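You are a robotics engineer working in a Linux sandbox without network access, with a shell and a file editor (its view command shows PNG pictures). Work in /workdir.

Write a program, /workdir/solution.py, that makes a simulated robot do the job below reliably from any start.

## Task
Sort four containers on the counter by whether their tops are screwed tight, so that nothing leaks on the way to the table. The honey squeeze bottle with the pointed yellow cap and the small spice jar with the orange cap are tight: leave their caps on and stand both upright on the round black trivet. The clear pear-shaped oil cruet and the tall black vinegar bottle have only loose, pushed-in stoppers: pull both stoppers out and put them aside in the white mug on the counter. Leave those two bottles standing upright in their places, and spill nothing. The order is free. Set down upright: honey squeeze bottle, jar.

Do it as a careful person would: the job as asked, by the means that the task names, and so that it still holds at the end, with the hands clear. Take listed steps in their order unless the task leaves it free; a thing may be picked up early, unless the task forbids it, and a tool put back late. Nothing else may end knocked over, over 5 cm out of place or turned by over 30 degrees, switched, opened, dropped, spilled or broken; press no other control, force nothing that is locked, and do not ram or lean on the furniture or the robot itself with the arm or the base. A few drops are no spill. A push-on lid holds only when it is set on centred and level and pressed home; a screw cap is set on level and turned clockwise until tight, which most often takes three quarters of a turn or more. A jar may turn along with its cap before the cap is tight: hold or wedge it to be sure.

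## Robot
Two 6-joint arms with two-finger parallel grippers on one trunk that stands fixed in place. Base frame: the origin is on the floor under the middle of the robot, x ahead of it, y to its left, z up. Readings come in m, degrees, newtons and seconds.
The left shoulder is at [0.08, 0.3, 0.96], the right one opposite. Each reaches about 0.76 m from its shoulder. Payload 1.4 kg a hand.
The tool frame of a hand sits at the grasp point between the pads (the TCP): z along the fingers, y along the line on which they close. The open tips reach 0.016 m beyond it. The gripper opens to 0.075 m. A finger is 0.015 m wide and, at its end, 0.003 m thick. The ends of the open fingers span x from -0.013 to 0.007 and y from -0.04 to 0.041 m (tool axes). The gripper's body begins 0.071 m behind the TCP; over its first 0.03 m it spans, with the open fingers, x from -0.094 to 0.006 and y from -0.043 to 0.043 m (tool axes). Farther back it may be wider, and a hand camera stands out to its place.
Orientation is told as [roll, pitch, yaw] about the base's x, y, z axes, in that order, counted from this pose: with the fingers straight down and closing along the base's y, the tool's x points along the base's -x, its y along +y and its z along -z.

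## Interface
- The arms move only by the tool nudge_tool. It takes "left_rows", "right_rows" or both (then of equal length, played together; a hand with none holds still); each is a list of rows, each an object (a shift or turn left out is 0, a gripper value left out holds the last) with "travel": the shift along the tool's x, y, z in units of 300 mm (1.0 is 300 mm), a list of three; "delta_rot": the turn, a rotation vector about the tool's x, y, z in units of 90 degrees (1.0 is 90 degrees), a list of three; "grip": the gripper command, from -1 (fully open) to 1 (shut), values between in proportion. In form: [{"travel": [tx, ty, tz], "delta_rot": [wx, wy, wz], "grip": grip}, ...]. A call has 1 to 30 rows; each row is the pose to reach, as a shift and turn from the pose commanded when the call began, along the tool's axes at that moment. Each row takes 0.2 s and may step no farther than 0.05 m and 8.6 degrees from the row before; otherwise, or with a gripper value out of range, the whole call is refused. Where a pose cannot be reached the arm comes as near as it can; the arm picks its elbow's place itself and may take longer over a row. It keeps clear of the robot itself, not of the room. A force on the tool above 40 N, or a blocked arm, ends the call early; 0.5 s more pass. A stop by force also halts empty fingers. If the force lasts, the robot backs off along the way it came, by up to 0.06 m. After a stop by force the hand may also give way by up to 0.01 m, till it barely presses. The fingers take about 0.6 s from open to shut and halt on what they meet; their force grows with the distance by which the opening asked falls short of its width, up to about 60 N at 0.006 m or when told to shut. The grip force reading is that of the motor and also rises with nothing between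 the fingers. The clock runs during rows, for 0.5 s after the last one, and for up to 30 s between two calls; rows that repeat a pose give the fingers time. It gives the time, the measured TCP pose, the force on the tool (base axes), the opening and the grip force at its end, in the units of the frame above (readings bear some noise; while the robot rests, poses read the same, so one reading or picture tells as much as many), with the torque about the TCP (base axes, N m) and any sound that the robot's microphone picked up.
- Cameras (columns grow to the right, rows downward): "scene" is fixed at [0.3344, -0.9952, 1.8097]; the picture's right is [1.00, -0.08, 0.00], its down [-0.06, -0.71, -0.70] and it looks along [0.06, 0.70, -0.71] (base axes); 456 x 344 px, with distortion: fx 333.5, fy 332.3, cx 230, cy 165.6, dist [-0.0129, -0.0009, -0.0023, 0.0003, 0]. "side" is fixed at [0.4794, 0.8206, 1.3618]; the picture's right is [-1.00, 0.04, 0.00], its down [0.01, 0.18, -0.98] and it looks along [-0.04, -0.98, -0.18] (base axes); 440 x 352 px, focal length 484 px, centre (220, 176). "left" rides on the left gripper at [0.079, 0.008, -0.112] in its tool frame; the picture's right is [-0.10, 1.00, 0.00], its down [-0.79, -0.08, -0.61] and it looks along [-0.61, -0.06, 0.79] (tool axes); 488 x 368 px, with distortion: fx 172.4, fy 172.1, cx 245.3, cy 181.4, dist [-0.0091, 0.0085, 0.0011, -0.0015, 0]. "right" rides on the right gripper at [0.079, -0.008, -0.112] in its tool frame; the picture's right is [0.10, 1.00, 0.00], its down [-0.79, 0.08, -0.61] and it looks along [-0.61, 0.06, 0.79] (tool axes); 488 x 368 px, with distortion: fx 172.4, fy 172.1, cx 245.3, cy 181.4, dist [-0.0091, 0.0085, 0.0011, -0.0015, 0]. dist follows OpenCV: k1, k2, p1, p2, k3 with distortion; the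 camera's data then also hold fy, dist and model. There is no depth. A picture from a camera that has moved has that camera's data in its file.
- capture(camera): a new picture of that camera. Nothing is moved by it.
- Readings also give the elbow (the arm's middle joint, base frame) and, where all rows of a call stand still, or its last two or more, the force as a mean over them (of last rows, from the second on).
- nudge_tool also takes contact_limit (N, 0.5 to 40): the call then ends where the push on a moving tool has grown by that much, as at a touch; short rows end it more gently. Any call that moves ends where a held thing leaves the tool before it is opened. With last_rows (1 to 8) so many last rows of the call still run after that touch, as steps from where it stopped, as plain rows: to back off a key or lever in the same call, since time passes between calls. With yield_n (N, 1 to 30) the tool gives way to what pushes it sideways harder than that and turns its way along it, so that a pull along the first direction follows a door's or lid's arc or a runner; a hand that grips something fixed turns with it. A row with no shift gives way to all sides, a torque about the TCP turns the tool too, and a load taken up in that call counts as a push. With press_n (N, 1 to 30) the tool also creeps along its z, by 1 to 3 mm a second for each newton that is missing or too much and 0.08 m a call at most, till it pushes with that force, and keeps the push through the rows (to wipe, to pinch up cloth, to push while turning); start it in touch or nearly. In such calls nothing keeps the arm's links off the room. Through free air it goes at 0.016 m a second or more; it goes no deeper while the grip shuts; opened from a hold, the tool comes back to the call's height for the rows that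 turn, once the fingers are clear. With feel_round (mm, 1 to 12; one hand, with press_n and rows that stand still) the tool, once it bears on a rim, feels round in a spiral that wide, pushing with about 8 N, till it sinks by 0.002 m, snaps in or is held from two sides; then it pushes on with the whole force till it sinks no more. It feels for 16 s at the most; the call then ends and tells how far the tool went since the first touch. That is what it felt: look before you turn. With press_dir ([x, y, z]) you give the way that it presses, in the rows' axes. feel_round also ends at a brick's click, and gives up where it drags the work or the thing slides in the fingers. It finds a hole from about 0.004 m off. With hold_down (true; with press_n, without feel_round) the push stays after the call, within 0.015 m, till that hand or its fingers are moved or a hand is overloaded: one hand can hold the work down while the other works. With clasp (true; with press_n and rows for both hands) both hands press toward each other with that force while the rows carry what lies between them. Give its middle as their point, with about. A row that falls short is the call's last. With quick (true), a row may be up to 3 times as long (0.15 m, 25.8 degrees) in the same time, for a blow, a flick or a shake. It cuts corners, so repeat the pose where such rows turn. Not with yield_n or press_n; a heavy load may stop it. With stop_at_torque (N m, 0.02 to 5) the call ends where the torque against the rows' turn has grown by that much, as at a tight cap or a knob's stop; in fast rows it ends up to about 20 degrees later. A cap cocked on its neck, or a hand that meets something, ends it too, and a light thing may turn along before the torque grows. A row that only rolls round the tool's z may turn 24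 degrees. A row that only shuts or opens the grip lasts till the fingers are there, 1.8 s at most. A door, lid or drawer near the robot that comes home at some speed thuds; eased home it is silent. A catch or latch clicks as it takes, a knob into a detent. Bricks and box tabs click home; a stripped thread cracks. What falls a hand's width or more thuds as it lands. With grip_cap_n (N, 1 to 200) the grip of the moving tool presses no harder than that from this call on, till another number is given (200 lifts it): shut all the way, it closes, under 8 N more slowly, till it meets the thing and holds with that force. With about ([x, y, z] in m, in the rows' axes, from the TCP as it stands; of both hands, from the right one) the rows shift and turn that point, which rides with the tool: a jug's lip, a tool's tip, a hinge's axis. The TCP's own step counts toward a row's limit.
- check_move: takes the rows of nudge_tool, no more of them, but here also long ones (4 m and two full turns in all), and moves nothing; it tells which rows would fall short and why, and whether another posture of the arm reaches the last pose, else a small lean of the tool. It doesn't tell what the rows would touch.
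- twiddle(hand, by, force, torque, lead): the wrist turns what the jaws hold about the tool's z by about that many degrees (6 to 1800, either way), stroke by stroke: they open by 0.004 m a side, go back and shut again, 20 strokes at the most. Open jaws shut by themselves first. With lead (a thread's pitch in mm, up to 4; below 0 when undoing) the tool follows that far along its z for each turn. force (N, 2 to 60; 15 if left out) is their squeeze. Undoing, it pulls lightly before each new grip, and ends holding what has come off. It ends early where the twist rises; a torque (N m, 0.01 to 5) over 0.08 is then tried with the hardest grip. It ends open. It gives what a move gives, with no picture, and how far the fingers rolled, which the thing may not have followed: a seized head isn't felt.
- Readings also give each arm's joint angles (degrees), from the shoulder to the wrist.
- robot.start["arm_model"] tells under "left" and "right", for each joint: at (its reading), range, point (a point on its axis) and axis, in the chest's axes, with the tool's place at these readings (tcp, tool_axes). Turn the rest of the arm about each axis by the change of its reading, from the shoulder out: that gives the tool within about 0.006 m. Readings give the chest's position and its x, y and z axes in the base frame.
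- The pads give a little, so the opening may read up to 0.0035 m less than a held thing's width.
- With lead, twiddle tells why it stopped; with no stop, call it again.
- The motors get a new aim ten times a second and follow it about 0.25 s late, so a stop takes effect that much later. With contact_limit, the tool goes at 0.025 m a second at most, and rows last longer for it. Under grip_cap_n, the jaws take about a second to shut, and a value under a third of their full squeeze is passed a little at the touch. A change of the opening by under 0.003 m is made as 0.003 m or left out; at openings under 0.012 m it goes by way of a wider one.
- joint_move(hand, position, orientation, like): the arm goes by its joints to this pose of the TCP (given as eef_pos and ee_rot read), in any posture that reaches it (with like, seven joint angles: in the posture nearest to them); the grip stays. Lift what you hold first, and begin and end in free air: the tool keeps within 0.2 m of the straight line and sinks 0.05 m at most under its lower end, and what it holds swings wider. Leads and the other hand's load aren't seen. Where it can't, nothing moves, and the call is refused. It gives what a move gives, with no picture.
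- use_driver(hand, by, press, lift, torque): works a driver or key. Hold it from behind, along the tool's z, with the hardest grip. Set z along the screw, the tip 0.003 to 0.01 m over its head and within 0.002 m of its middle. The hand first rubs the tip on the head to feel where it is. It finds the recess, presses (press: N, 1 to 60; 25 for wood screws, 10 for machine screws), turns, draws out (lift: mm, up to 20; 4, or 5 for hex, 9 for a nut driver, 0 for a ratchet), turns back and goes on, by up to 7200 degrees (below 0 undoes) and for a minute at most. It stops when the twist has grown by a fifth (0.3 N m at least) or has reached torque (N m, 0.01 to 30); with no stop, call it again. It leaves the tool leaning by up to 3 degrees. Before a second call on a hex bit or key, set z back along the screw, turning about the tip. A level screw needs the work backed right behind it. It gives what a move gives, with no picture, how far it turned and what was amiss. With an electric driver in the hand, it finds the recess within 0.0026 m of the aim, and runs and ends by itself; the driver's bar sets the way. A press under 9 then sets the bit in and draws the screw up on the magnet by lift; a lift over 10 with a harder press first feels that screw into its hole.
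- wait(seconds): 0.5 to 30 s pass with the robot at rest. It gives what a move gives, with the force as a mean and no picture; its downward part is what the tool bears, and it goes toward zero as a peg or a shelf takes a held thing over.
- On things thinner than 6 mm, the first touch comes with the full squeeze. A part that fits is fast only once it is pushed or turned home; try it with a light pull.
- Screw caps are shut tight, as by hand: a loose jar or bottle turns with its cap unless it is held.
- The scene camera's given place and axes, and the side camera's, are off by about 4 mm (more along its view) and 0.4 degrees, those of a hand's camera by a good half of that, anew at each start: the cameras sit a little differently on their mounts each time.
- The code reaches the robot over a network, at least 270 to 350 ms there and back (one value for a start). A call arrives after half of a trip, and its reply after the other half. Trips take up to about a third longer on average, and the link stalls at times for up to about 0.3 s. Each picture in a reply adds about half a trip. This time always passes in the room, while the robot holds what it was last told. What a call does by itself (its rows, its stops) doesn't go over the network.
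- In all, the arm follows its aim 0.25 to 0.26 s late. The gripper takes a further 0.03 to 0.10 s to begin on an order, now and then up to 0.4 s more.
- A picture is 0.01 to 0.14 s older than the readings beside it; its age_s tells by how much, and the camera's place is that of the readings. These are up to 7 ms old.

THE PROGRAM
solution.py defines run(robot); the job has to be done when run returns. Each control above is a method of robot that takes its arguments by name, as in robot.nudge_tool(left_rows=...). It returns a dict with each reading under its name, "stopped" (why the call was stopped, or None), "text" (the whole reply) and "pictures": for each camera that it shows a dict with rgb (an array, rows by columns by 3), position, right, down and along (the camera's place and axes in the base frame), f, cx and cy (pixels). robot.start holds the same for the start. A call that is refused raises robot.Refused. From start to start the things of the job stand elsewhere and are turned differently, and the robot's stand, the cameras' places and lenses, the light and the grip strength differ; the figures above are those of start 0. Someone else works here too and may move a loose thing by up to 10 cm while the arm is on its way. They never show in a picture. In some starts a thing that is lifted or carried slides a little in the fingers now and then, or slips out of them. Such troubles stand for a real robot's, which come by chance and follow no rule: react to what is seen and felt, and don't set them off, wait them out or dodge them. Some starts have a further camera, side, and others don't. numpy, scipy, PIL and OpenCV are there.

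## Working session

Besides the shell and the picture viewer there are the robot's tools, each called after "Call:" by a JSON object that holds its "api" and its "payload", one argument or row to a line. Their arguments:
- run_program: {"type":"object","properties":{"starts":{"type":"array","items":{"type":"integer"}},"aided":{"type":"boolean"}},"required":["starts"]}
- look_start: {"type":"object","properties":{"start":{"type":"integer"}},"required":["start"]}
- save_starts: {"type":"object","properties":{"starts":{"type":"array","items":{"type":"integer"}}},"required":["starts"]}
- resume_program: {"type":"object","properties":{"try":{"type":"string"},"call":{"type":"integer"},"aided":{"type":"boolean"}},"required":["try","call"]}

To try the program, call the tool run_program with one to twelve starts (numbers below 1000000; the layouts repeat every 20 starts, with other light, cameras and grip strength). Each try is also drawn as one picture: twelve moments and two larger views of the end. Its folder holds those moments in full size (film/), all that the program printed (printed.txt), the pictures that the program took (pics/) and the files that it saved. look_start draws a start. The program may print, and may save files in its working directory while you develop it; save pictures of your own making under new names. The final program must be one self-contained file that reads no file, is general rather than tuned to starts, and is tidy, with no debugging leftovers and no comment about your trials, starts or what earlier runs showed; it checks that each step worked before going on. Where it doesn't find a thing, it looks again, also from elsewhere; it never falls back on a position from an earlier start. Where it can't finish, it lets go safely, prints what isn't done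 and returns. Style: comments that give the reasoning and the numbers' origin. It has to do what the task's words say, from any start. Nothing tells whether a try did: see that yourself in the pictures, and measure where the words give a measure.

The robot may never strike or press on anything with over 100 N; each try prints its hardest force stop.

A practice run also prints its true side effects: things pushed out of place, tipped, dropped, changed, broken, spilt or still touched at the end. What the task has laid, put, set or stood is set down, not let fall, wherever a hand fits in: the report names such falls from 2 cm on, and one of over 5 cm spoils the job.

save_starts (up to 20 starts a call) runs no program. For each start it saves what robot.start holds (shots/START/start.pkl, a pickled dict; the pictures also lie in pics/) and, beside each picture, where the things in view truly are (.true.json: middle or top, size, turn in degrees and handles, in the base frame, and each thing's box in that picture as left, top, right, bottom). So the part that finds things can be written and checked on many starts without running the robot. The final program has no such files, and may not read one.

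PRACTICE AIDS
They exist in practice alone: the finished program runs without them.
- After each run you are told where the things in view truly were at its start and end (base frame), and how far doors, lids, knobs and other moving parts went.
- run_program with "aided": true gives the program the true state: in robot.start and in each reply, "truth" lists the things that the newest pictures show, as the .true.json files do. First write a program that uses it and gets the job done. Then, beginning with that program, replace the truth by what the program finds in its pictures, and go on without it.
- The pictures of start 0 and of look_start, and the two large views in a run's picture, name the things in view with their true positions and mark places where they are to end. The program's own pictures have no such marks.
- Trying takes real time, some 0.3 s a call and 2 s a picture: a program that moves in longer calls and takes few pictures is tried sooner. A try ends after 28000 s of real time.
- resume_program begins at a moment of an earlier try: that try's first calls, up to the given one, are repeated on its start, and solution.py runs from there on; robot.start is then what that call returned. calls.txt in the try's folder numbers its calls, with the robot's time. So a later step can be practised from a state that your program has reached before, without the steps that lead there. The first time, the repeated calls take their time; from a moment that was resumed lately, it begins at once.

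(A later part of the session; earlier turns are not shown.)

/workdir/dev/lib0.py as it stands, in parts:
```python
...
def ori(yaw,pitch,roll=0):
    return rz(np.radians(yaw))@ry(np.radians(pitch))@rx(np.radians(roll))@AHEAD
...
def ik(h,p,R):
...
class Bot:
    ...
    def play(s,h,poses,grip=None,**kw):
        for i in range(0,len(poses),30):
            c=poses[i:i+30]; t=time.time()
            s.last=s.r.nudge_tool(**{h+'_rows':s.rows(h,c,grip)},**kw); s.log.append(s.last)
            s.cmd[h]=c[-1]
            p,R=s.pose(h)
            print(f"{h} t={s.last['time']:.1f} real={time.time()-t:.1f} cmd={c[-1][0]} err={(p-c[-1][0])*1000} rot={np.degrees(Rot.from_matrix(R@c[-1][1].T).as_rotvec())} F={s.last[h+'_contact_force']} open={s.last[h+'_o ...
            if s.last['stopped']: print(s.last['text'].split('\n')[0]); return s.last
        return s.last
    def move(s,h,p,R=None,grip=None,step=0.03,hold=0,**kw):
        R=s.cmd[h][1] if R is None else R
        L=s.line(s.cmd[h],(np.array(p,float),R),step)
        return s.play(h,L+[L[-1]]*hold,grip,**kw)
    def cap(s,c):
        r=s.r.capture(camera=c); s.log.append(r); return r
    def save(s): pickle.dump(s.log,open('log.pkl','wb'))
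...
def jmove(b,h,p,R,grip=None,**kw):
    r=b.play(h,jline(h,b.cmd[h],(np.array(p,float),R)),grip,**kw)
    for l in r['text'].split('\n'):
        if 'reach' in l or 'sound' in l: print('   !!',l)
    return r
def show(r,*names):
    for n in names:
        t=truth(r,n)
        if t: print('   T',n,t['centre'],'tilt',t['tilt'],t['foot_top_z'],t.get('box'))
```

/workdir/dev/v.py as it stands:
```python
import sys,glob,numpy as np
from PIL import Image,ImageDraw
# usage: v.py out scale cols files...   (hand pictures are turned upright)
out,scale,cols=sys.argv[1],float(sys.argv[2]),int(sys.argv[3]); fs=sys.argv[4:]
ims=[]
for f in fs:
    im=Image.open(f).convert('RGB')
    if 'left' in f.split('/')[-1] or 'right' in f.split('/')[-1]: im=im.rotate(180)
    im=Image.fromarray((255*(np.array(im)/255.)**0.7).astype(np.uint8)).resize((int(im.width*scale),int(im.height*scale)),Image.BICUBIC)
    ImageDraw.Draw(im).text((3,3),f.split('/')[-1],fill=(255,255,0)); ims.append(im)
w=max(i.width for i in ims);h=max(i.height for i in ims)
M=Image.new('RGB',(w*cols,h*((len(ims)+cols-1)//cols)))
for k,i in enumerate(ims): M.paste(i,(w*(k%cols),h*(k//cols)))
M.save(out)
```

Call:
{"api": "run_program", "payload": {
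  "starts": [0],
  "aided": true
}}

```text
start 0: the program ran to its end; ended at 13 s after 10 calls; force stops 0; side effects: none; picture: runs/004_start0/film.png
truly, at the start (base frame, m): honey bottle middle [0.563, -0.388, 0.997], turned 94.0 degrees; trivet top [0.483, -0.575, 0.948], turned -148.0 degrees; turmeric jar middle [0.539, -0.254, 0.98], turned 28.0 degrees; olive oil cruet middle [0.571, 0.113, 1.047], turned -157.0 degrees; olive oil cruet stopper middle [0.571, 0.113, 1.184], turned -157.0 degrees; white mug middle [0.402, -0.361, 0.981], turned 15.0 degrees; balsamic vinegar bottle middle [0.557, -0.175, 1.062], turned -144.0 degrees; balsamic vinegar bottle stopper middle [0.557, -0.175, 1.21], turned -144.0 degrees; trivet middle [0.483, -0.575, 0.939], turned -148.0 degrees; rear right burner knob middle [0.308, 0.424, 0.774], turned to 0.0 degrees (shut 0.0, open 180.0); front right burner knob middle [0.308, 0.511, 0.774], turned to 0.0 degrees (shut 0.0, open 180.0); honey bottle cap middle [0.563, -0.388, 1.075], turned 94.0 degrees; turmeric jar cap middle [0.539, -0.254, 1.024], turned 28.0 degrees; right burner grate middle [0.65, 0.401, 0.917], turned -90.0 degrees; far right drawer middle [0.568, -0.503, 0.806], slid to 0.0 (shut 0.0, open 0.38); rear middle burner knob middle [0.308, 0.663, 0.774], turned to 0.0 degrees (shut 0.0, open 180.0)
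truly, at the end (base frame, m): honey bottle middle [0.563, -0.388, 0.997], turned 94.0 degrees; trivet top [0.483, -0.575, 0.948], turned -148.0 degrees; turmeric jar middle [0.539, -0.254, 0.98], turned 28.0 degrees; olive oil cruet middle [0.571, 0.113, 1.047], turned -157.0 degrees; olive oil cruet stopper middle [0.571, 0.113, 1.184], turned -157.0 degrees; white mug middle [0.402, -0.361, 0.981], turned 15.0 degrees; balsamic vinegar bottle middle [0.557, -0.175, 1.062], turned -144.0 degrees; balsamic vinegar bottle stopper middle [0.557, -0.175, 1.21], turned -144.0 degrees; left toaster cancel button middle [0.71, -0.063, 1.042], slid to -0.0 (shut 0.0, open 0.002); turmeric jar cap middle [0.539, -0.254, 1.024], turned 28.0 degrees; honey bottle cap middle [0.563, -0.388, 1.075], turned 94.0 degrees; pink salt jar lid middle [0.79, 0.101, 1.018], turned -90.0 degrees; left browning dial middle [0.703, -0.063, 0.993], turned to 25.0 degrees (shut -125.0, open 125.0); pink salt jar middle [0.79, 0.101, 0.975], turned -90.0 degrees; microwave door middle [0.623, -0.06, 1.487], turned to 0.2 degrees (shut 0.0, open 92.0); microwave door button middle [0.617, -0.291, 1.389], turned to -0.0 degrees (shut 0.0, open 12.0)
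truly, parts that move: rear right burner knob turns from 0 (shut) to 180 (open) degrees: 0 at the start, 0 to 0 on the way, 0 at the end; front right burner knob turns from 0 (shut) to 180 (open) degrees: 0 at the start, 0 to 0 on the way, 0 at the end; far right drawer slides from 0 (shut) to 380 (open) mm: 0 at the start, 0 to 0 on the way, 0 at the end; rear middle burner knob turns from 0 (shut) to 180 (open) degrees: 0 at the start, 0 to 0 on the way, 0 at the end; microwave door button turns from 0 (shut) to 12 (open) degrees: -0 at the start, -0 to -0 on the way, -0 at the end; microwave start button slides from 0 (shut) to 2 (open) mm: -0 at the start, -0 to -0 on the way, -0 at the end; microwave stop button slides from 0 (shut) to 2 (open) mm: -0 at the start, -0 to -0 on the way, -0 at the end; microwave time dial turns from 0 (shut) to 330 (open) degrees: 0 at the start, 0 to 0 on the way, 0 at the end
left t=2.1 real=1.7 cmd=[0.3 0.3 1.2] err=[ 0.6 -1.2 -3.2] rot=[ 0.1449  0.8996 -0.1597] F=[0.7, 0.0, 2.9] open=0.075 gf=0.1 stop=None pics=[]
right t=4.9 real=2.0 cmd=[ 0.3 -0.3  1.2] err=[-0.4 -2.6 -3.9] rot=[-0.1427  1.     -0.1402] F=[0.8, -1.8, -0.4] open=0.075 gf=0.0 stop=None pics=[]
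left t=8.1 real=2.2 cmd=[0.4733 0.1485 1.231 ] err=[-3.6443  3.5562 -0.7   ] rot=[0.1625 0.1538 0.273 ] F=[-4.4, 2.7, -5.8] open=0.075 gf=0.1 stop=None pics=[]
   T olive oil cruet stopper [0.571, 0.113, 1.184] tilt 0 [1.154, 1.215] None
left t=10.3 real=1.3 cmd=[0.5222 0.1308 1.201 ] err=[-4.6721  1.8281 -3.3   ] rot=[0.3479 0.5117 0.159 ] F=[-3.3, 3.1, -4.4] open=0.075 gf=0.1 stop=None pics=[]
   T olive oil cruet stopper [0.571, 0.113, 1.184] tilt 0 [1.154, 1.215] None
left t=11.9 real=1.0 cmd=[0.5425 0.1234 1.1885] err=[-5.5171  2.3331 -2.4   ] rot=[0.3483 0.5114 0.059 ] F=[-8.7, 3.7, -7.7] open=0.075 gf=0.1 stop=None pics=[]
   T olive oil cruet stopper [0.571, 0.113, 1.184] tilt 0 [1.154, 1.215] None
```

```bash
cd /workdir; ls runs/004_start0/pics; python3 dev/v.py dev/z.png 1.5 2 $(ls runs/004_start0/pics/*_right.png runs/004_start0/pics/*_left.png | grep -v /000_)
```

```text
000_left.json
000_left.png
000_right.json
000_right.png
000_scene.json
000_scene.png
000_side.json
000_side.png
003_right.json
003_right.png
006_left.json
006_left.png
009_left.json
009_left.png
011_left.json
011_left.png
012_side.json
012_side.png
```

View /workdir/dev/z.png

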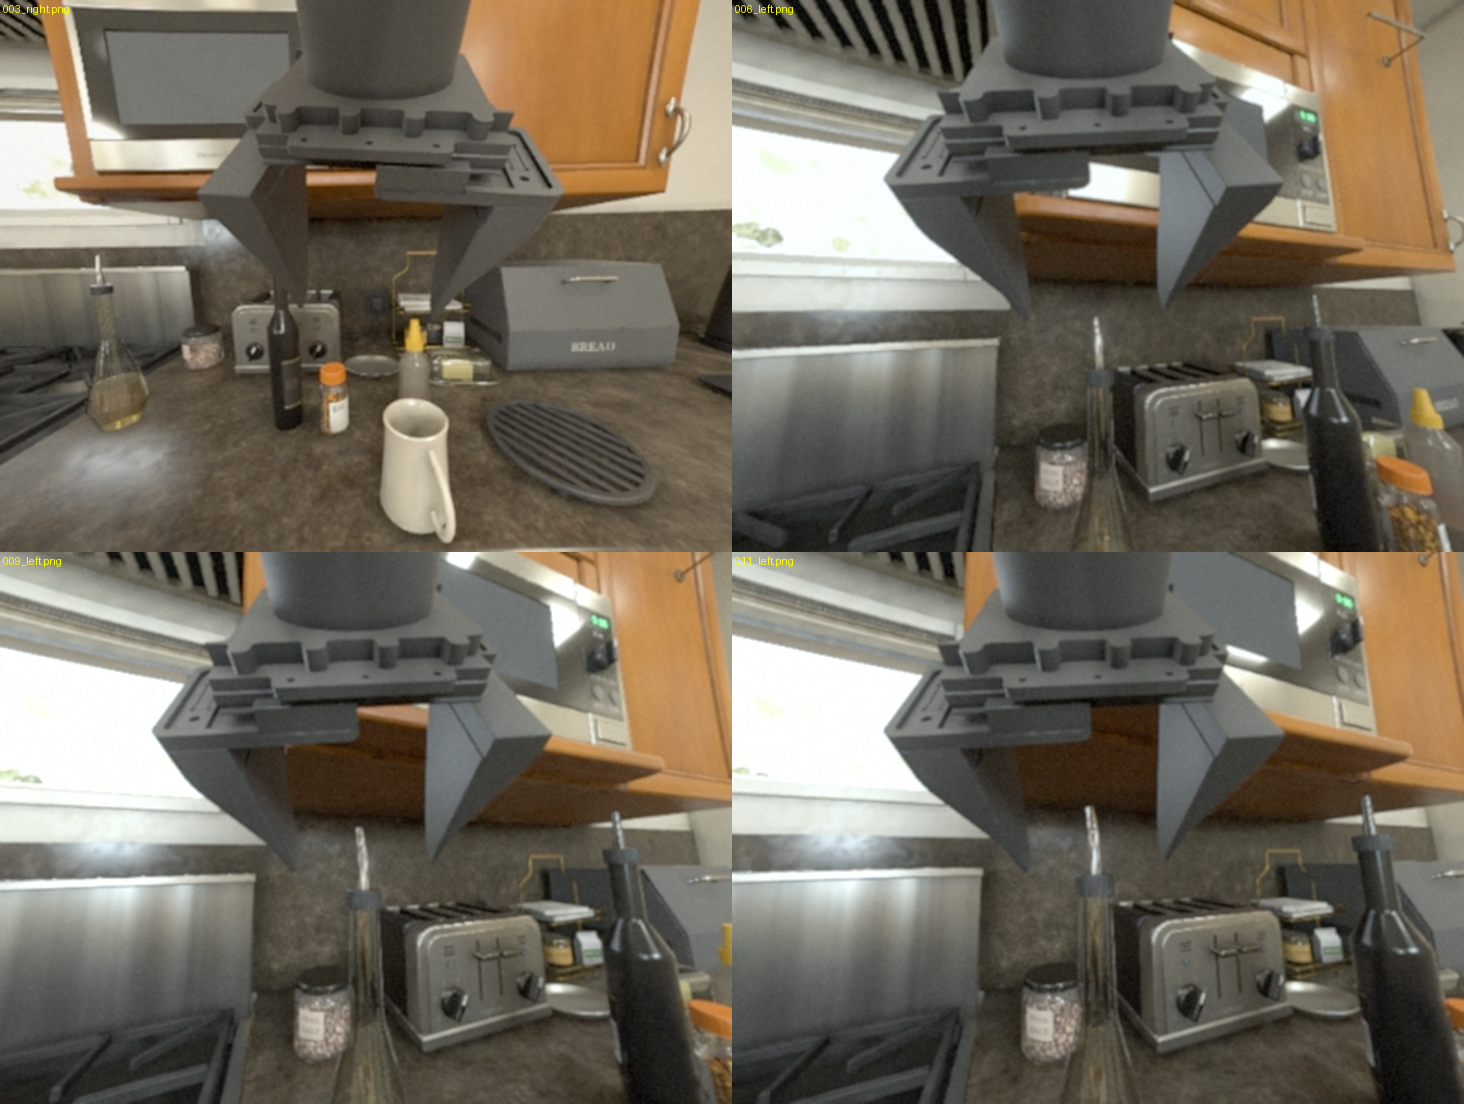

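```bash
cd /workdir; cat > dev/e3.py <<'E'
def run(robot):
    b=Bot(robot)
    c=np.array([0.571,0.113,1.171]); R=ori(-20,30)
    b.cmd['left']=(c-R[:,2]*0.035,R); b.cmd['right']=(np.array([0.3,-0.3,1.2]),ori(0,45))
    p=c+[0.005,-0.002,0.004]
    jmove(b,'left',p,R); r=b.cap('left'); show(r,'olive oil cruet stopper','olive oil cruet')
    b.play('left',[b.cmd['left']]*2,grip=1,grip_cap_n=30); r=b.cap('left'); show(r,'olive oil cruet stopper','olive oil cruet')
    for k in range(6):
        r=b.move('left',b.cmd['left'][0]+[0,0,0.007],step=0.004); print(r['text'][-300:]); show(r,'olive oil cruet stopper','olive oil cruet')
    b.cap('left'); b.cap('side')
    b.save()
E
cat dev/lib0.py dev/e3.py > solution.py
```

```text
(no output)
```

Call:
{"api": "resume_program", "payload": {
  "try": "004_start0",
  "call": 8,
  "aided": true
}}

```text
start 0: the program ran to its end; ended at 26 s after 12 calls; force stops 0; side effects: oil cruet/cap is still touched; picture: runs/005_start0/film.png
truly, at the start (base frame, m): honey bottle middle [0.563, -0.388, 0.997], turned 94.0 degrees; trivet top [0.483, -0.575, 0.948], turned -148.0 degrees; turmeric jar middle [0.539, -0.254, 0.98], turned 28.0 degrees; olive oil cruet middle [0.571, 0.113, 1.047], turned -157.0 degrees; olive oil cruet stopper middle [0.571, 0.113, 1.184], turned -157.0 degrees; white mug middle [0.402, -0.361, 0.981], turned 15.0 degrees; balsamic vinegar bottle middle [0.557, -0.175, 1.062], turned -144.0 degrees; balsamic vinegar bottle stopper middle [0.557, -0.175, 1.21], turned -144.0 degrees; trivet middle [0.483, -0.575, 0.939], turned -148.0 degrees; rear right burner knob middle [0.308, 0.424, 0.774], turned to 0.0 degrees (shut 0.0, open 180.0); front right burner knob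 middle [0.308, 0.511, 0.774], turned to 0.0 degrees (shut 0.0, open 180.0); honey bottle cap middle [0.563, -0.388, 1.075], turned 94.0 degrees; turmeric jar cap middle [0.539, -0.254, 1.024], turned 28.0 degrees; right burner grate middle [0.65, 0.401, 0.917], turned -90.0 degrees; far right drawer middle [0.568, -0.503, 0.806], slid to 0.0 (shut 0.0, open 0.38); rear middle burner knob middle [0.308, 0.663, 0.774], turned to 0.0 degrees (shut 0.0, open 180.0)
truly, at the end (base frame, m): honey bottle middle [0.563, -0.388, 0.997], turned 94.0 degrees; trivet top [0.483, -0.575, 0.948], turned -148.0 degrees; turmeric jar middle [0.539, -0.254, 0.98], turned 28.0 degrees; olive oil cruet middle [0.561, 0.116, 1.048], turned -156.0 degrees; olive oil cruet stopper middle [0.563, 0.114, 1.185], turned -156.0 degrees; white mug middle [0.402, -0.361, 0.981], turned 15.0 degrees; balsamic vinegar bottle middle [0.557, -0.175, 1.062], turned -144.0 degrees; balsamic vinegar bottle stopper middle [0.557, -0.175, 1.21], turned -144.0 degrees; left toaster cancel button middle [0.71, -0.063, 1.042], slid to -0.0 (shut 0.0, open 0.002); pink salt jar lid middle [0.79, 0.101, 1.018], turned -90.0 degrees; left browning dial middle [0.703, -0.063, 0.993], turned to 25.0 degrees (shut -125.0, open 125.0); turmeric jar cap middle [0.539, -0.254, 1.024], turned 28.0 degrees; honey bottle cap middle [0.563, -0.388, 1.075], turned 94.0 degrees; pink salt jar middle [0.79, 0.101, 0.975], turned -90.0 degrees; left toaster lever middle [0.794, -0.091, 1.027], slid to -0.0 (shut 0.0, open 0.056); microwave door middle [0.623, -0.06, 1.487], turned to 0.2 degrees (shut 0.0, open 92.0)
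truly, parts that move: rear right burner knob turns from 0 (shut) to 180 (open) degrees: 0 at the start, 0 to 0 on the way, 0 at the end; front right burner knob turns from 0 (shut) to 180 (open) degrees: 0 at the start, 0 to 0 on the way, 0 at the end; far right drawer slides from 0 (shut) to 380 (open) mm: 0 at the start, 0 to 0 on the way, 0 at the end; rear middle burner knob turns from 0 (shut) to 180 (open) degrees: 0 at the start, 0 to 0 on the way, 0 at the end; microwave door button turns from 0 (shut) to 12 (open) degrees: -0 at the start, -0 to -0 on the way, -0 at the end; microwave start button slides from 0 (shut) to 2 (open) mm: -0 at the start, -0 to -0 on the way, -0 at the end; microwave stop button slides from 0 (shut) to 2 (open) mm: -0 at the start, -0 to -0 on the way, -0 at the end; microwave time dial turns from 0 (shut) to 330 (open) degrees: 0 at the start, 0 to 0 on the way, 0 at the end
1 [1.154, 1.215] None
   T olive oil cruet [0.569, 0.113, 1.048] tilt 0 [0.93, 1.166] None
left t=21.4 real=1.5 cmd=[0.576 0.111 1.196] err=[ -3.4   2.  -23. ] rot=[1.1758 2.7644 0.1558] F=[-2.7, 1.7, -3.4] open=0.0251 gf=25.9 stop=None pics=[]
ight_grip_force: 0.1
right_joint angles: [-0.6, -18.4, 0.0, 73.5, 80.6, 89.7, -0.4]
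right_elbow: [-0.0031, -0.2989, 1.2111]
left joints allow a turn about the tool's z of: [120.0, -120.0]
chest position: [0.0001, -0.0001, 0.9601]
chest axes: [[1.0, 0.0, -0.0001], [0.0, 1.0, 0.0], [0.0001, 0.0, 1.0]]
   T olive oil cruet stopper [0.569, 0.112, 1.185] tilt 1 [1.154, 1.215] None
   T olive oil cruet [0.569, 0.113, 1.048] tilt 0 [0.93, 1.166] None
left t=22.6 real=1.8 cmd=[0.576 0.111 1.203] err=[ -5.6   2.8 -30.6] rot=[1.3483 3.2337 0.1552] F=[-2.8, 0.9, -3.1] open=0.0251 gf=26.0 stop=None pics=[]
ight_grip_force: 0.0
right_joint angles: [-0.6, -18.4, 0.0, 73.5, 80.6, 89.7, -0.4]
right_elbow: [-0.0031, -0.2989, 1.2111]
left joints allow a turn about the tool's z of: [120.0, -120.0]
chest position: [0.0001, -0.0001, 0.9601]
chest axes: [[1.0, 0.0, -0.0001], [0.0, 1.0, 0.0], [0.0001, 0.0, 1.0]]
   T olive oil cruet stopper [0.567, 0.112, 1.185] tilt 1 [1.154, 1.215] None
   T olive oil cruet [0.566, 0.114, 1.048] tilt 1 [0.93, 1.166] None
left t=23.7 real=1.6 cmd=[0.576 0.111 1.21 ] err=[ -6.7   4.1 -37.4] rot=[1.4143 3.4227 0.2549] F=[-2.9, 0.6, -4.6] open=0.0251 gf=26.2 stop=None pics=[]
ight_grip_force: 0.1
right_joint angles: [-0.6, -18.4, 0.0, 73.5, 80.6, 89.7, -0.4]
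right_elbow: [-0.0031, -0.2989, 1.2111]
left joints allow a turn about the tool's z of: [120.0, -120.0]
chest position: [0.0001, -0.0001, 0.9601]
chest axes: [[1.0, 0.0, -0.0001], [0.0, 1.0, 0.0], [0.0001, 0.0, 1.0]]
   T olive oil cruet stopper [0.566, 0.113, 1.185] tilt 1 [1.154, 1.215] None
   T olive oil cruet [0.565, 0.114, 1.048] tilt 1 [0.93, 1.166] None
left t=25.0 real=1.8 cmd=[0.576 0.111 1.217] err=[ -9.8   4.4 -44.4] rot=[1.5364 3.9103 0.1695] F=[-2.6, 0.4, -2.2] open=0.0251 gf=25.6 stop=None pics=[]
ight_grip_force: 0.1
right_joint angles: [-0.6, -18.4, 0.0, 73.5, 80.6, 89.7, -0.4]
right_elbow: [-0.0031, -0.2989, 1.2111]
left joints allow a turn about the tool's z of: [120.0, -120.0]
chest position: [0.0001, -0.0001, 0.9601]
chest axes: [[1.0, 0.0, -0.0001], [0.0, 1.0, 0.0], [0.0001, 0.0, 1.0]]
   T olive oil cruet stopper [0.563, 0.114, 1.185] tilt 1 [1.154, 1.216] None
   T olive oil cruet [0.561, 0.116, 1.048] tilt 1 [0.929, 1.167] None
```

```bash
cd /workdir; grep -E "^left t|   T" runs/005_start0/printed.txt; python3 dev/v.py dev/z.png 1.5 2 $(ls runs/005_start0/pics/*.png | grep -v /000_ | tail -4)
```

```text
left t=13.3 real=1.0 cmd=[0.576 0.111 1.175] err=[-1.2  2.6  2.4] rot=[-0.0434 -0.4099  0.1736] F=[-9.0, 2.8, -7.6] open=0.075 gf=0.2 stop=None pics=[]
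   T olive oil cruet stopper [0.571, 0.113, 1.184] tilt 0 [1.154, 1.215] None
   T olive oil cruet [0.571, 0.113, 1.047] tilt 0 [0.93, 1.165] None
left t=17.1 real=2.9 cmd=[0.576 0.111 1.175] err=[-1.2  1.7 -1.3] rot=[0.1754 0.0426 0.2597] F=[0.1, 0.3, -0.8] open=0.0251 gf=26.7 stop=None pics=[]
   T olive oil cruet stopper [0.57, 0.111, 1.185] tilt 1 [1.154, 1.215] None
   T olive oil cruet [0.571, 0.112, 1.048] tilt 0 [0.93, 1.166] None
left t=19.0 real=2.0 cmd=[0.576 0.111 1.182] err=[-1.   1.5 -8.1] rot=[0.5539 1.0754 0.2582] F=[-6.8, 3.0, -7.4] open=0.0251 gf=26.3 stop=None pics=[]
   T olive oil cruet stopper [0.57, 0.111, 1.185] tilt 0 [1.154, 1.215] None
   T olive oil cruet [0.571, 0.112, 1.048] tilt 0 [0.93, 1.166] None
left t=20.3 real=1.8 cmd=[0.576 0.111 1.189] err=[ -2.9   1.8 -15.8] rot=[1.1068 2.5767 0.1561] F=[-4.3, 1.6, -4.3] open=0.0251 gf=26.0 stop=None pics=[]
   T olive oil cruet stopper [0.569, 0.111, 1.185] tilt 1 [1.154, 1.215] None
   T olive oil cruet [0.569, 0.113, 1.048] tilt 0 [0.93, 1.166] None
left t=21.4 real=1.5 cmd=[0.576 0.111 1.196] err=[ -3.4   2.  -23. ] rot=[1.1758 2.7644 0.1558] F=[-2.7, 1.7, -3.4] open=0.0251 gf=25.9 stop=None pics=[]
   T olive oil cruet stopper [0.569, 0.112, 1.185] tilt 1 [1.154, 1.215] None
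   T olive oil cruet [0.569, 0.113, 1.048] tilt 0 [0.93, 1.166] None
left t=22.6 real=1.8 cmd=[0.576 0.111 1.203] err=[ -5.6   2.8 -30.6] rot=[1.3483 3.2337 0.1552] F=[-2.8, 0.9, -3.1] open=0.0251 gf=26.0 stop=None pics=[]
   T olive oil cruet stopper [0.567, 0.112, 1.185] tilt 1 [1.154, 1.215] None
   T olive oil cruet [0.566, 0.114, 1.048] tilt 1 [0.93, 1.166] None
left t=23.7 real=1.6 cmd=[0.576 0.111 1.21 ] err=[ -6.7   4.1 -37.4] rot=[1.4143 3.4227 0.2549] F=[-2.9, 0.6, -4.6] open=0.0251 gf=26.2 stop=None pics=[]
   T olive oil cruet stopper [0.566, 0.113, 1.185] tilt 1 [1.154, 1.215] None
   T olive oil cruet [0.565, 0.114, 1.048] tilt 1 [0.93, 1.166] None
left t=25.0 real=1.8 cmd=[0.576 0.111 1.217] err=[ -9.8   4.4 -44.4] rot=[1.5364 3.9103 0.1695] F=[-2.6, 0.4, -2.2] open=0.0251 gf=25.6 stop=None pics=[]
   T olive oil cruet stopper [0.563, 0.114, 1.185] tilt 1 [1.154, 1.216] None
   T olive oil cruet [0.561, 0.116, 1.048] tilt 1 [0.929, 1.167] None
```

View /workdir/dev/z.png

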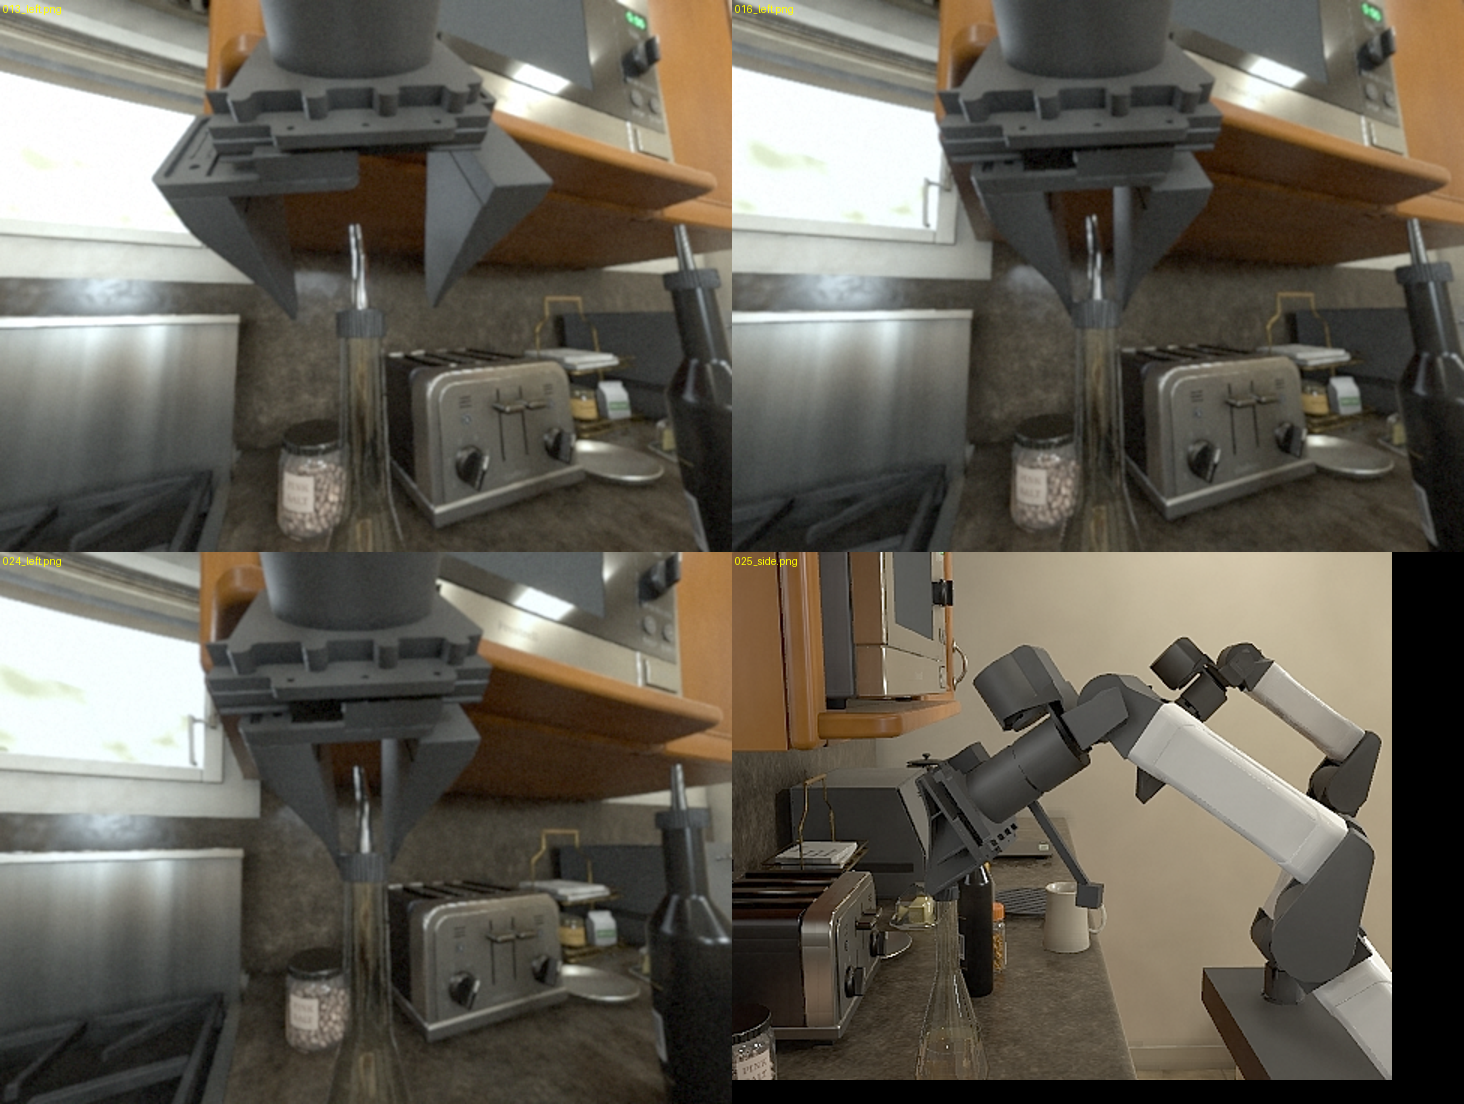

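```bash
cd /workdir; cat > dev/e4.py <<'E'
def run(robot):
    b=Bot(robot)
    R=ori(-20,30)
    b.cmd['left']=(np.array([0.576,0.111,1.217]),R); b.cmd['right']=(np.array([0.3,-0.3,1.2]),ori(0,45))
    for k in range(5):
        r=b.move('left',b.cmd['left'][0]+[0,0,0.012],step=0.004); print(r['left_joint angles'],np.degrees(ik('left',*b.cmd['left'])), [l for l in r['text'].split('\n') if not l.startswith(('left_','right_','chest','time','left joints'))]); show(r,'olive oil cruet stopper','olive oil cruet')
    b.cap('left'); b.cap('side')
    b.save()
E
cat dev/lib0.py dev/e4.py > solution.py; cat runs/005_start0/calls.txt | tail -5
```

```text
16 22.6 s nudge_tool
17 23.7 s nudge_tool
18 25.0 s nudge_tool
19 25.4 s capture
20 25.9 s capture
```

Call:
{"api": "resume_program", "payload": {
  "try": "005_start0",
  "call": 18,
  "aided": true
}}

```text
start 0: the program crashed; ended at 26 s after 1 calls; force stops 0; side effects: oil cruet/cap is still touched; picture: runs/006_start0/film.png
truly, at the start (base frame, m): honey bottle middle [0.563, -0.388, 0.997], turned 94.0 degrees; trivet top [0.483, -0.575, 0.948], turned -148.0 degrees; turmeric jar middle [0.539, -0.254, 0.98], turned 28.0 degrees; olive oil cruet middle [0.571, 0.113, 1.047], turned -157.0 degrees; olive oil cruet stopper middle [0.571, 0.113, 1.184], turned -157.0 degrees; white mug middle [0.402, -0.361, 0.981], turned 15.0 degrees; balsamic vinegar bottle middle [0.557, -0.175, 1.062], turned -144.0 degrees; balsamic vinegar bottle stopper middle [0.557, -0.175, 1.21], turned -144.0 degrees; trivet middle [0.483, -0.575, 0.939], turned -148.0 degrees; rear right burner knob middle [0.308, 0.424, 0.774], turned to 0.0 degrees (shut 0.0, open 180.0); front right burner knob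 middle [0.308, 0.511, 0.774], turned to 0.0 degrees (shut 0.0, open 180.0); honey bottle cap middle [0.563, -0.388, 1.075], turned 94.0 degrees; turmeric jar cap middle [0.539, -0.254, 1.024], turned 28.0 degrees; right burner grate middle [0.65, 0.401, 0.917], turned -90.0 degrees; far right drawer middle [0.568, -0.503, 0.806], slid to 0.0 (shut 0.0, open 0.38); rear middle burner knob middle [0.308, 0.663, 0.774], turned to 0.0 degrees (shut 0.0, open 180.0)
truly, at the end (base frame, m): honey bottle middle [0.563, -0.388, 0.997], turned 94.0 degrees; trivet top [0.483, -0.575, 0.948], turned -148.0 degrees; turmeric jar middle [0.539, -0.254, 0.98], turned 28.0 degrees; olive oil cruet middle [0.561, 0.116, 1.048], turned -156.0 degrees; olive oil cruet stopper middle [0.563, 0.114, 1.185], turned -156.0 degrees; white mug middle [0.402, -0.361, 0.981], turned 15.0 degrees; balsamic vinegar bottle middle [0.557, -0.175, 1.062], turned -144.0 degrees; balsamic vinegar bottle stopper middle [0.557, -0.175, 1.21], turned -144.0 degrees; left toaster cancel button middle [0.71, -0.063, 1.042], slid to -0.0 (shut 0.0, open 0.002); pink salt jar lid middle [0.79, 0.101, 1.018], turned -90.0 degrees; left browning dial middle [0.703, -0.063, 0.993], turned to 25.0 degrees (shut -125.0, open 125.0); turmeric jar cap middle [0.539, -0.254, 1.024], turned 28.0 degrees; honey bottle cap middle [0.563, -0.388, 1.075], turned 94.0 degrees; pink salt jar middle [0.79, 0.101, 0.975], turned -90.0 degrees; left toaster lever middle [0.794, -0.091, 1.027], slid to -0.0 (shut 0.0, open 0.056); microwave door middle [0.623, -0.06, 1.487], turned to 0.2 degrees (shut 0.0, open 92.0)
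truly, parts that move: rear right burner knob turns from 0 (shut) to 180 (open) degrees: 0 at the start, 0 to 0 on the way, 0 at the end; front right burner knob turns from 0 (shut) to 180 (open) degrees: 0 at the start, 0 to 0 on the way, 0 at the end; far right drawer slides from 0 (shut) to 380 (open) mm: 0 at the start, 0 to 0 on the way, 0 at the end; rear middle burner knob turns from 0 (shut) to 180 (open) degrees: 0 at the start, 0 to 0 on the way, 0 at the end; left toaster cancel button slides from 0 (shut) to 2 (open) mm: -0 at the start, -0 to -0 on the way, -0 at the end; left browning dial turns from -125 (shut) to 125 (open) degrees: 25 at the start, 25 to 25 on the way, 25 at the end; microwave door turns from 0 (shut) to 92 (open) degrees: 0.2 at the start, 0.2 to 0.2 on the way, 0.2 at the end; microwave door button turns from 0 (shut) to 12 (open) degrees: -0 at the start, -0 to -0 on the way, -0 at the end
left t=26.3 real=1.6 cmd=[0.576 0.111 1.229] err=[-10.    4.5 -56.2] rot=[1.5364 3.9103 0.1695] F=[-0.2, 0.5, -2.6] open=0.0251 gf=25.9 stop=None pics=[]
AttributeError: 'NoneType' object has no attribute 'degrees'

The above exception was the direct cause of the following exception:

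Traceback (most recent call last):
  File "solution.py", line 94, in run
    r=b.move('left',b.cmd['left'][0]+[0,0,0.012],step=0.004); print(r['left_joint angles'],np.degrees(ik('left',*b.cmd['left'])), [l for l in r['text'].split('\n') if not l.startswith(('left_','right_','chest','time','left joints'))]); show(r,'olive oil cruet stopper','olive oil cruet')
                                                                                           ~~~~~~~~~~^^^^^^^^^^^^^^^^^^^^^^^^^^^
TypeError: loop of ufunc does not support argument 0 of type NoneType which has no callable degrees method
```

```bash
cd /workdir/runs/005_start0; python3 - <<'E'
import pickle
L=pickle.load(open('log.pkl','rb'))
for r in L:
    if 'time' in r: print(r['time'],r['left_joint angles'],[l for l in r['text'].split('\n') if not l.startswith(('left_','right_','chest','time','left joints'))])
E
```

```text
11.9 [20.2, 20.6, 0.0, 49.7, 50.3, 90.4, 0.0] []
13.3 [20.0, 31.0, 0.0, 36.8, 51.7, 90.2, 0.0] []
17.1 [20.1, 31.1, 0.0, 37.3, 51.7, 90.3, 0.0] []
19.0 [20.1, 34.1, 0.0, 31.0, 56.0, 90.3, 0.0] []
20.3 [20.2, 40.2, 0.0, 18.4, 64.2, 90.3, 0.0] []
21.4 [20.2, 40.5, 0.0, 17.7, 64.7, 90.4, 0.0] ["left hand out of reach, approached as far as the arm can: row 1 (row 1: the arm can't take that pose from this posture; short by 0.004 m and 0.0 degrees)"]
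22.6 [20.1, 41.0, 0.0, 16.3, 66.2, 90.3, 0.0] ["left hand out of reach, approached as far as the arm can: row 2 (row 2: the arm can't take that pose from this posture; short by 0.006 m and 0.0 degrees)"]
23.7 [20.1, 41.0, 0.0, 16.2, 66.5, 90.3, 0.0] ["left hand out of reach, approached as far as the arm can: row 1 (row 1: the arm can't take that pose from this posture; short by 0.004 m and 0.0 degrees)"]
25.0 [20.1, 40.8, 0.0, 16.0, 67.4, 90.3, 0.1] ["left hand out of reach, approached as far as the arm can: row 2 (row 2: the arm can't take that pose from this posture; short by 0.005 m and 0.0 degrees)"]
```

```bash
cd /workdir; python3 - <<'E'
s=open('dev/lib0.py').read()
s=s.replace("""            if s.last['stopped']: print""","""            ex=[l for l in s.last['text'].split('\\n') if not l.startswith(('left_','right_','chest','time','left joints','right joints'))]
            if ex: print('   !!',ex)
            if s.last['stopped']: print""").replace("""        if 'reach' in l or 'sound' in l: print('   !!',l)""","        pass").replace(""" pics={list(s.last.get('pictures',{}))}""","")
open('dev/lib0.py','w').write(s)
E
cat > dev/e5.py <<'E'
def run(robot):
    b=Bot(robot)
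    jmove(b,'left',[0.30,0.30,1.2],ori(0,45))
    jmove(b,'right',[0.30,-0.30,1.2],ori(0,45))
    for h,c,yaw,n in (('left',np.array([0.571,0.113,1.171]),-20,'olive oil cruet'),('right',np.array([0.557,-0.175,1.201]),14,'balsamic vinegar bottle')):
        R=ori(yaw,10)
        jmove(b,h,c-R[:,2]*0.06,R); 
        jmove(b,h,c+[0.004,0,0.003],R); b.cap(h)
        b.play(h,[b.cmd[h]]*2,grip=1,grip_cap_n=30); r=b.cap(h); show(r,n+' stopper',n)
        for k in range(6):
            r=b.move(h,b.cmd[h][0]+[0,0,0.01],step=0.004); show(r,n+' stopper',n)
        b.cap(h); b.cap('side')
    b.save()
E
cat dev/lib0.py dev/e5.py > solution.py
```

```text
(no output)
```

Call:
{"api": "run_program", "payload": {
  "starts": [0],
  "aided": true
}}

```text
start 0: the program ran to its end; ended at 44 s after 28 calls; force stops 0; side effects: oil cruet/cap is still touched; picture: runs/007_start0/film.png
truly, at the start (base frame, m): honey bottle middle [0.563, -0.388, 0.997], turned 94.0 degrees; trivet top [0.483, -0.575, 0.948], turned -148.0 degrees; turmeric jar middle [0.539, -0.254, 0.98], turned 28.0 degrees; olive oil cruet middle [0.571, 0.113, 1.047], turned -157.0 degrees; olive oil cruet stopper middle [0.571, 0.113, 1.184], turned -157.0 degrees; white mug middle [0.402, -0.361, 0.981], turned 15.0 degrees; balsamic vinegar bottle middle [0.557, -0.175, 1.062], turned -144.0 degrees; balsamic vinegar bottle stopper middle [0.557, -0.175, 1.21], turned -144.0 degrees; trivet middle [0.483, -0.575, 0.939], turned -148.0 degrees; rear right burner knob middle [0.308, 0.424, 0.774], turned to 0.0 degrees (shut 0.0, open 180.0); front right burner knob middle [0.308, 0.511, 0.774], turned to 0.0 degrees (shut 0.0, open 180.0); honey bottle cap middle [0.563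, -0.388, 1.075], turned 94.0 degrees; turmeric jar cap middle [0.539, -0.254, 1.024], turned 28.0 degrees; right burner grate middle [0.65, 0.401, 0.917], turned -90.0 degrees; far right drawer middle [0.568, -0.503, 0.806], slid to 0.0 (shut 0.0, open 0.38); rear middle burner knob middle [0.308, 0.663, 0.774], turned to 0.0 degrees (shut 0.0, open 180.0)
truly, at the end (base frame, m): honey bottle middle [0.563, -0.388, 0.997], turned 94.0 degrees; trivet top [0.483, -0.575, 0.948], turned -148.0 degrees; turmeric jar middle [0.539, -0.254, 0.98], turned 28.0 degrees; olive oil cruet middle [0.564, 0.116, 1.062], turned -156.0 degrees; olive oil cruet stopper middle [0.57, 0.112, 1.199], turned -156.0 degrees; white mug middle [0.402, -0.361, 0.981], turned 15.0 degrees; balsamic vinegar bottle middle [0.541, -0.174, 1.083], turned -144.0 degrees; balsamic vinegar bottle stopper middle [0.558, -0.172, 1.229], turned -144.0 degrees; microwave door button middle [0.617, -0.291, 1.389], turned to -0.0 degrees (shut 0.0, open 12.0); turmeric jar cap middle [0.539, -0.254, 1.024], turned 28.0 degrees; microwave stop button middle [0.609, -0.279, 1.437], slid to -0.0 (shut 0.0, open 0.002); right toaster cancel button middle [0.71, -0.203, 1.042], slid to -0.0 (shut 0.0, open 0.002); microwave start button middle [0.609, -0.319, 1.437], slid to -0.0 (shut 0.0, open 0.002); honey bottle cap middle [0.563, -0.388, 1.075], turned 94.0 degrees; left toaster cancel button middle [0.71, -0.063, 1.042], slid to -0.0 (shut 0.0, open 0.002); right browning dial middle [0.703, -0.203, 0.993], turned to 25.0 degrees (shut -125.0, open 125.0)
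truly, parts that move: rear right burner knob turns from 0 (shut) to 180 (open) degrees: 0 at the start, 0 to 0 on the way, 0 at the end; front right burner knob turns from 0 (shut) to 180 (open) degrees: 0 at the start, 0 to 0 on the way, 0 at the end; far right drawer slides from 0 (shut) to 380 (open) mm: 0 at the start, 0 to 0 on the way, 0 at the end; rear middle burner knob turns from 0 (shut) to 180 (open) degrees: 0 at the start, 0 to 0 on the way, 0 at the end; microwave door button turns from 0 (shut) to 12 (open) degrees: -0 at the start, -0 to -0 on the way, -0 at the end; microwave start button slides from 0 (shut) to 2 (open) mm: -0 at the start, -0 to -0 on the way, -0 at the end; microwave stop button slides from 0 (shut) to 2 (open) mm: -0 at the start, -0 to -0 on the way, -0 at the end; microwave time dial turns from 0 (shut) to 330 (open) degrees: 0 at the start, 0 to 0 on the way, 0 at the end
.4997 -0.1893  1.2114] err=[-2.0667 -0.1052  1.9811] rot=[-0.0831 -0.2281  0.2119] F=[2.7, 0.7, 3.4] open=0.075 gf=0.1 stop=None
right t=28.7 real=1.8 cmd=[ 0.561 -0.175  1.204] err=[-4.  -1.6 -2.5] rot=[-0.2526  0.5547  0.1097] F=[-7.5, -1.2, -6.2] open=0.075 gf=0.1 stop=None
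right t=32.8 real=5.1 cmd=[ 0.561 -0.175  1.204] err=[-1.7 -4.1 -0.3] rot=[-1.0984 -0.0168 -0.5063] F=[-0.8, -0.4, 0.0] open=0.0196 gf=29.4 stop=None
   T balsamic vinegar bottle stopper [0.557, -0.173, 1.21] tilt 0 [1.182, 1.237] None
   T balsamic vinegar bottle [0.557, -0.173, 1.063] tilt 0 [0.93, 1.195] None
right t=34.8 real=2.7 cmd=[ 0.561 -0.175  1.214] err=[ 0.3 -4.5 -9.8] rot=[-1.3123  0.7571 -0.604 ] F=[-4.1, -1.3, -6.6] open=0.0194 gf=29.0 stop=None
   T balsamic vinegar bottle stopper [0.559, -0.173, 1.21] tilt 1 [1.182, 1.238] None
   T balsamic vinegar bottle [0.557, -0.173, 1.063] tilt 1 [0.93, 1.196] None
right t=36.3 real=2.8 cmd=[ 0.561 -0.175  1.224] err=[  1.3  -3.6 -18.7] rot=[-1.6786  2.5323 -0.4099] F=[-8.4, -1.6, -9.4] open=0.0194 gf=29.6 stop=None
   T balsamic vinegar bottle stopper [0.56, -0.173, 1.21] tilt 3 [1.182, 1.239] None
   T balsamic vinegar bottle [0.554, -0.174, 1.063] tilt 3 [0.929, 1.197] None
right t=37.8 real=2.4 cmd=[ 0.561 -0.175  1.234] err=[ -1.   -3.8 -28.1] rot=[-1.9083  4.4525 -0.4301] F=[-8.8, -2.5, -11.4] open=0.0194 gf=28.8 stop=None
   T balsamic vinegar bottle stopper [0.558, -0.173, 1.211] tilt 5 [1.182, 1.24] None
   T balsamic vinegar bottle [0.546, -0.174, 1.064] tilt 5 [0.929, 1.199] None
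right t=39.3 real=2.5 cmd=[ 0.561 -0.175  1.244] err=[ -1.6  -4.4 -37.7] rot=[-2.2966  6.2146 -0.3341] F=[-5.5, 0.1, -8.3] open=0.0194 gf=28.8 stop=None
   T balsamic vinegar bottle stopper [0.557, -0.172, 1.21] tilt 7 [1.181, 1.24] None
   T balsamic vinegar bottle [0.541, -0.175, 1.064] tilt 6 [0.929, 1.2] None
right t=40.8 real=2.3 cmd=[ 0.561 -0.175  1.254] err=[ -1.6  -4.4 -39.4] rot=[-2.3807  6.711  -0.3373] F=[-4.9, -0.6, -8.7] open=0.0194 gf=28.4 stop=None
   T balsamic vinegar bottle stopper [0.557, -0.172, 1.219] tilt 7 [1.189, 1.248] None
   T balsamic vinegar bottle [0.54, -0.174, 1.072] tilt 7 [0.937, 1.208] None
right t=42.3 real=2.5 cmd=[ 0.561 -0.175  1.264] err=[ -0.7  -3.4 -39. ] rot=[-2.3522  6.7192 -0.3399] F=[-7.3, -1.6, -12.9] open=0.0194 gf=28.5 stop=None
   T balsamic vinegar bottle stopper [0.558, -0.172, 1.229] tilt 7 [1.199, 1.259] None
   T balsamic vinegar bottle [0.541, -0.174, 1.083] tilt 7 [0.947, 1.219] None
```

```bash
cd /workdir; head -27 runs/007_start0/printed.txt; python3 dev/v.py dev/z.png 1.2 3 $(ls runs/007_start0/pics/*.png | grep -v /000_ | sed -n '2,4p;5,8p' | sed -n '1,3p;4p;6,7p')
```

```text
left t=2.1 real=1.4 cmd=[0.3 0.3 1.2] err=[-0.3 -0.5 -3. ] rot=[ 0.1447  1.0997 -0.0599] F=[-0.8, -0.3, -2.1] open=0.075 gf=0.1 stop=None
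right t=4.9 real=1.9 cmd=[ 0.3 -0.3  1.2] err=[-0.5 -2.4 -4.2] rot=[-0.1427  1.     -0.1402] F=[0.8, -2.2, 1.5] open=0.075 gf=0.0 stop=None
left t=8.1 real=2.2 cmd=[0.5155 0.1332 1.1814] err=[-2.475   1.8906  4.4811] rot=[ 0.0116 -0.2174  0.0926] F=[1.2, 0.9, 2.7] open=0.075 gf=0.1 stop=None
left t=9.6 real=1.2 cmd=[0.575 0.113 1.174] err=[-3.9  1.9 -2.4] rot=[0.204  0.3513 0.1937] F=[-7.8, 1.4, -4.6] open=0.075 gf=0.3 stop=None
left t=13.5 real=2.8 cmd=[0.575 0.113 1.174] err=[-3.2  1.1 -0.7] rot=[ 0.0978 -0.0359  0.2909] F=[-3.1, 1.4, 0.8] open=0.0251 gf=26.3 stop=None
   T olive oil cruet stopper [0.571, 0.112, 1.185] tilt 0 [1.154, 1.215] None
   T olive oil cruet [0.571, 0.113, 1.048] tilt 0 [0.93, 1.165] None
left t=15.6 real=2.3 cmd=[0.575 0.113 1.184] err=[ -2.    1.  -10.3] rot=[0.5346 1.1886 0.1914] F=[-5.7, 1.0, -3.9] open=0.0251 gf=26.0 stop=None
   T olive oil cruet stopper [0.572, 0.112, 1.185] tilt 0 [1.154, 1.215] None
   T olive oil cruet [0.571, 0.113, 1.048] tilt 0 [0.93, 1.165] None
left t=17.1 real=2.1 cmd=[0.575 0.113 1.194] err=[ -1.5   1.9 -19.7] rot=[1.0898 2.6892 0.2901] F=[-4.7, 0.9, -4.3] open=0.0251 gf=26.8 stop=None
   T olive oil cruet stopper [0.572, 0.112, 1.185] tilt 0 [1.154, 1.215] None
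   T olive oil cruet [0.571, 0.112, 1.048] tilt 0 [0.93, 1.165] None
left t=18.6 real=2.1 cmd=[0.575 0.113 1.204] err=[ -1.5   1.9 -29.1] rot=[1.6917 4.3858 0.2909] F=[-4.4, 1.4, -6.3] open=0.0251 gf=26.1 stop=None
   T olive oil cruet stopper [0.571, 0.112, 1.185] tilt 1 [1.154, 1.215] None
   T olive oil cruet [0.57, 0.113, 1.048] tilt 1 [0.93, 1.166] None
left t=20.1 real=2.3 cmd=[0.575 0.113 1.214] err=[ -3.3   1.9 -38.3] rot=[2.28   5.9808 0.2897] F=[-9.9, 4.1, -10.0] open=0.0251 gf=26.3 stop=None
   T olive oil cruet stopper [0.57, 0.113, 1.185] tilt 2 [1.154, 1.216] None
   T olive oil cruet [0.565, 0.115, 1.048] tilt 2 [0.929, 1.168] None
left t=21.6 real=1.9 cmd=[0.575 0.113 1.224] err=[ -4.4   2.1 -45.9] rot=[2.8337 7.4819 0.2886] F=[-1.6, 1.2, -6.0] open=0.0251 gf=26.5 stop=None
   T olive oil cruet stopper [0.569, 0.113, 1.187] tilt 4 [1.155, 1.218] None
   T olive oil cruet [0.561, 0.116, 1.05] tilt 4 [0.929, 1.171] None
left t=23.1 real=1.8 cmd=[0.575 0.113 1.234] err=[ -3.9   1.9 -44.7] rot=[2.7708 7.2918 0.1889] F=[-5.9, 2.3, -9.5] open=0.0251 gf=26.5 stop=None
   T olive oil cruet stopper [0.57, 0.112, 1.198] tilt 4 [1.167, 1.23] None
   T olive oil cruet [0.562, 0.116, 1.062] tilt 4 [0.941, 1.182] None
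right t=27.3 real=4.1 cmd=[ 0.4997 -0.1893  1.2114] err=[-2.0667 -0.1052  1.9811] rot=[-0.0831 -0.2281  0.2119] F=[2.7, 0.7, 3.4] open=0.075 gf=0.1 stop=None
right t=28.7 real=1.8 cmd=[ 0.561 -0.175  1.204] err=[-4.  -1.6 -2.5] rot=[-0.2526  0.5547  0.1097] F=[-7.5, -1.2, -6.2] open=0.075 gf=0.1 stop=None
```

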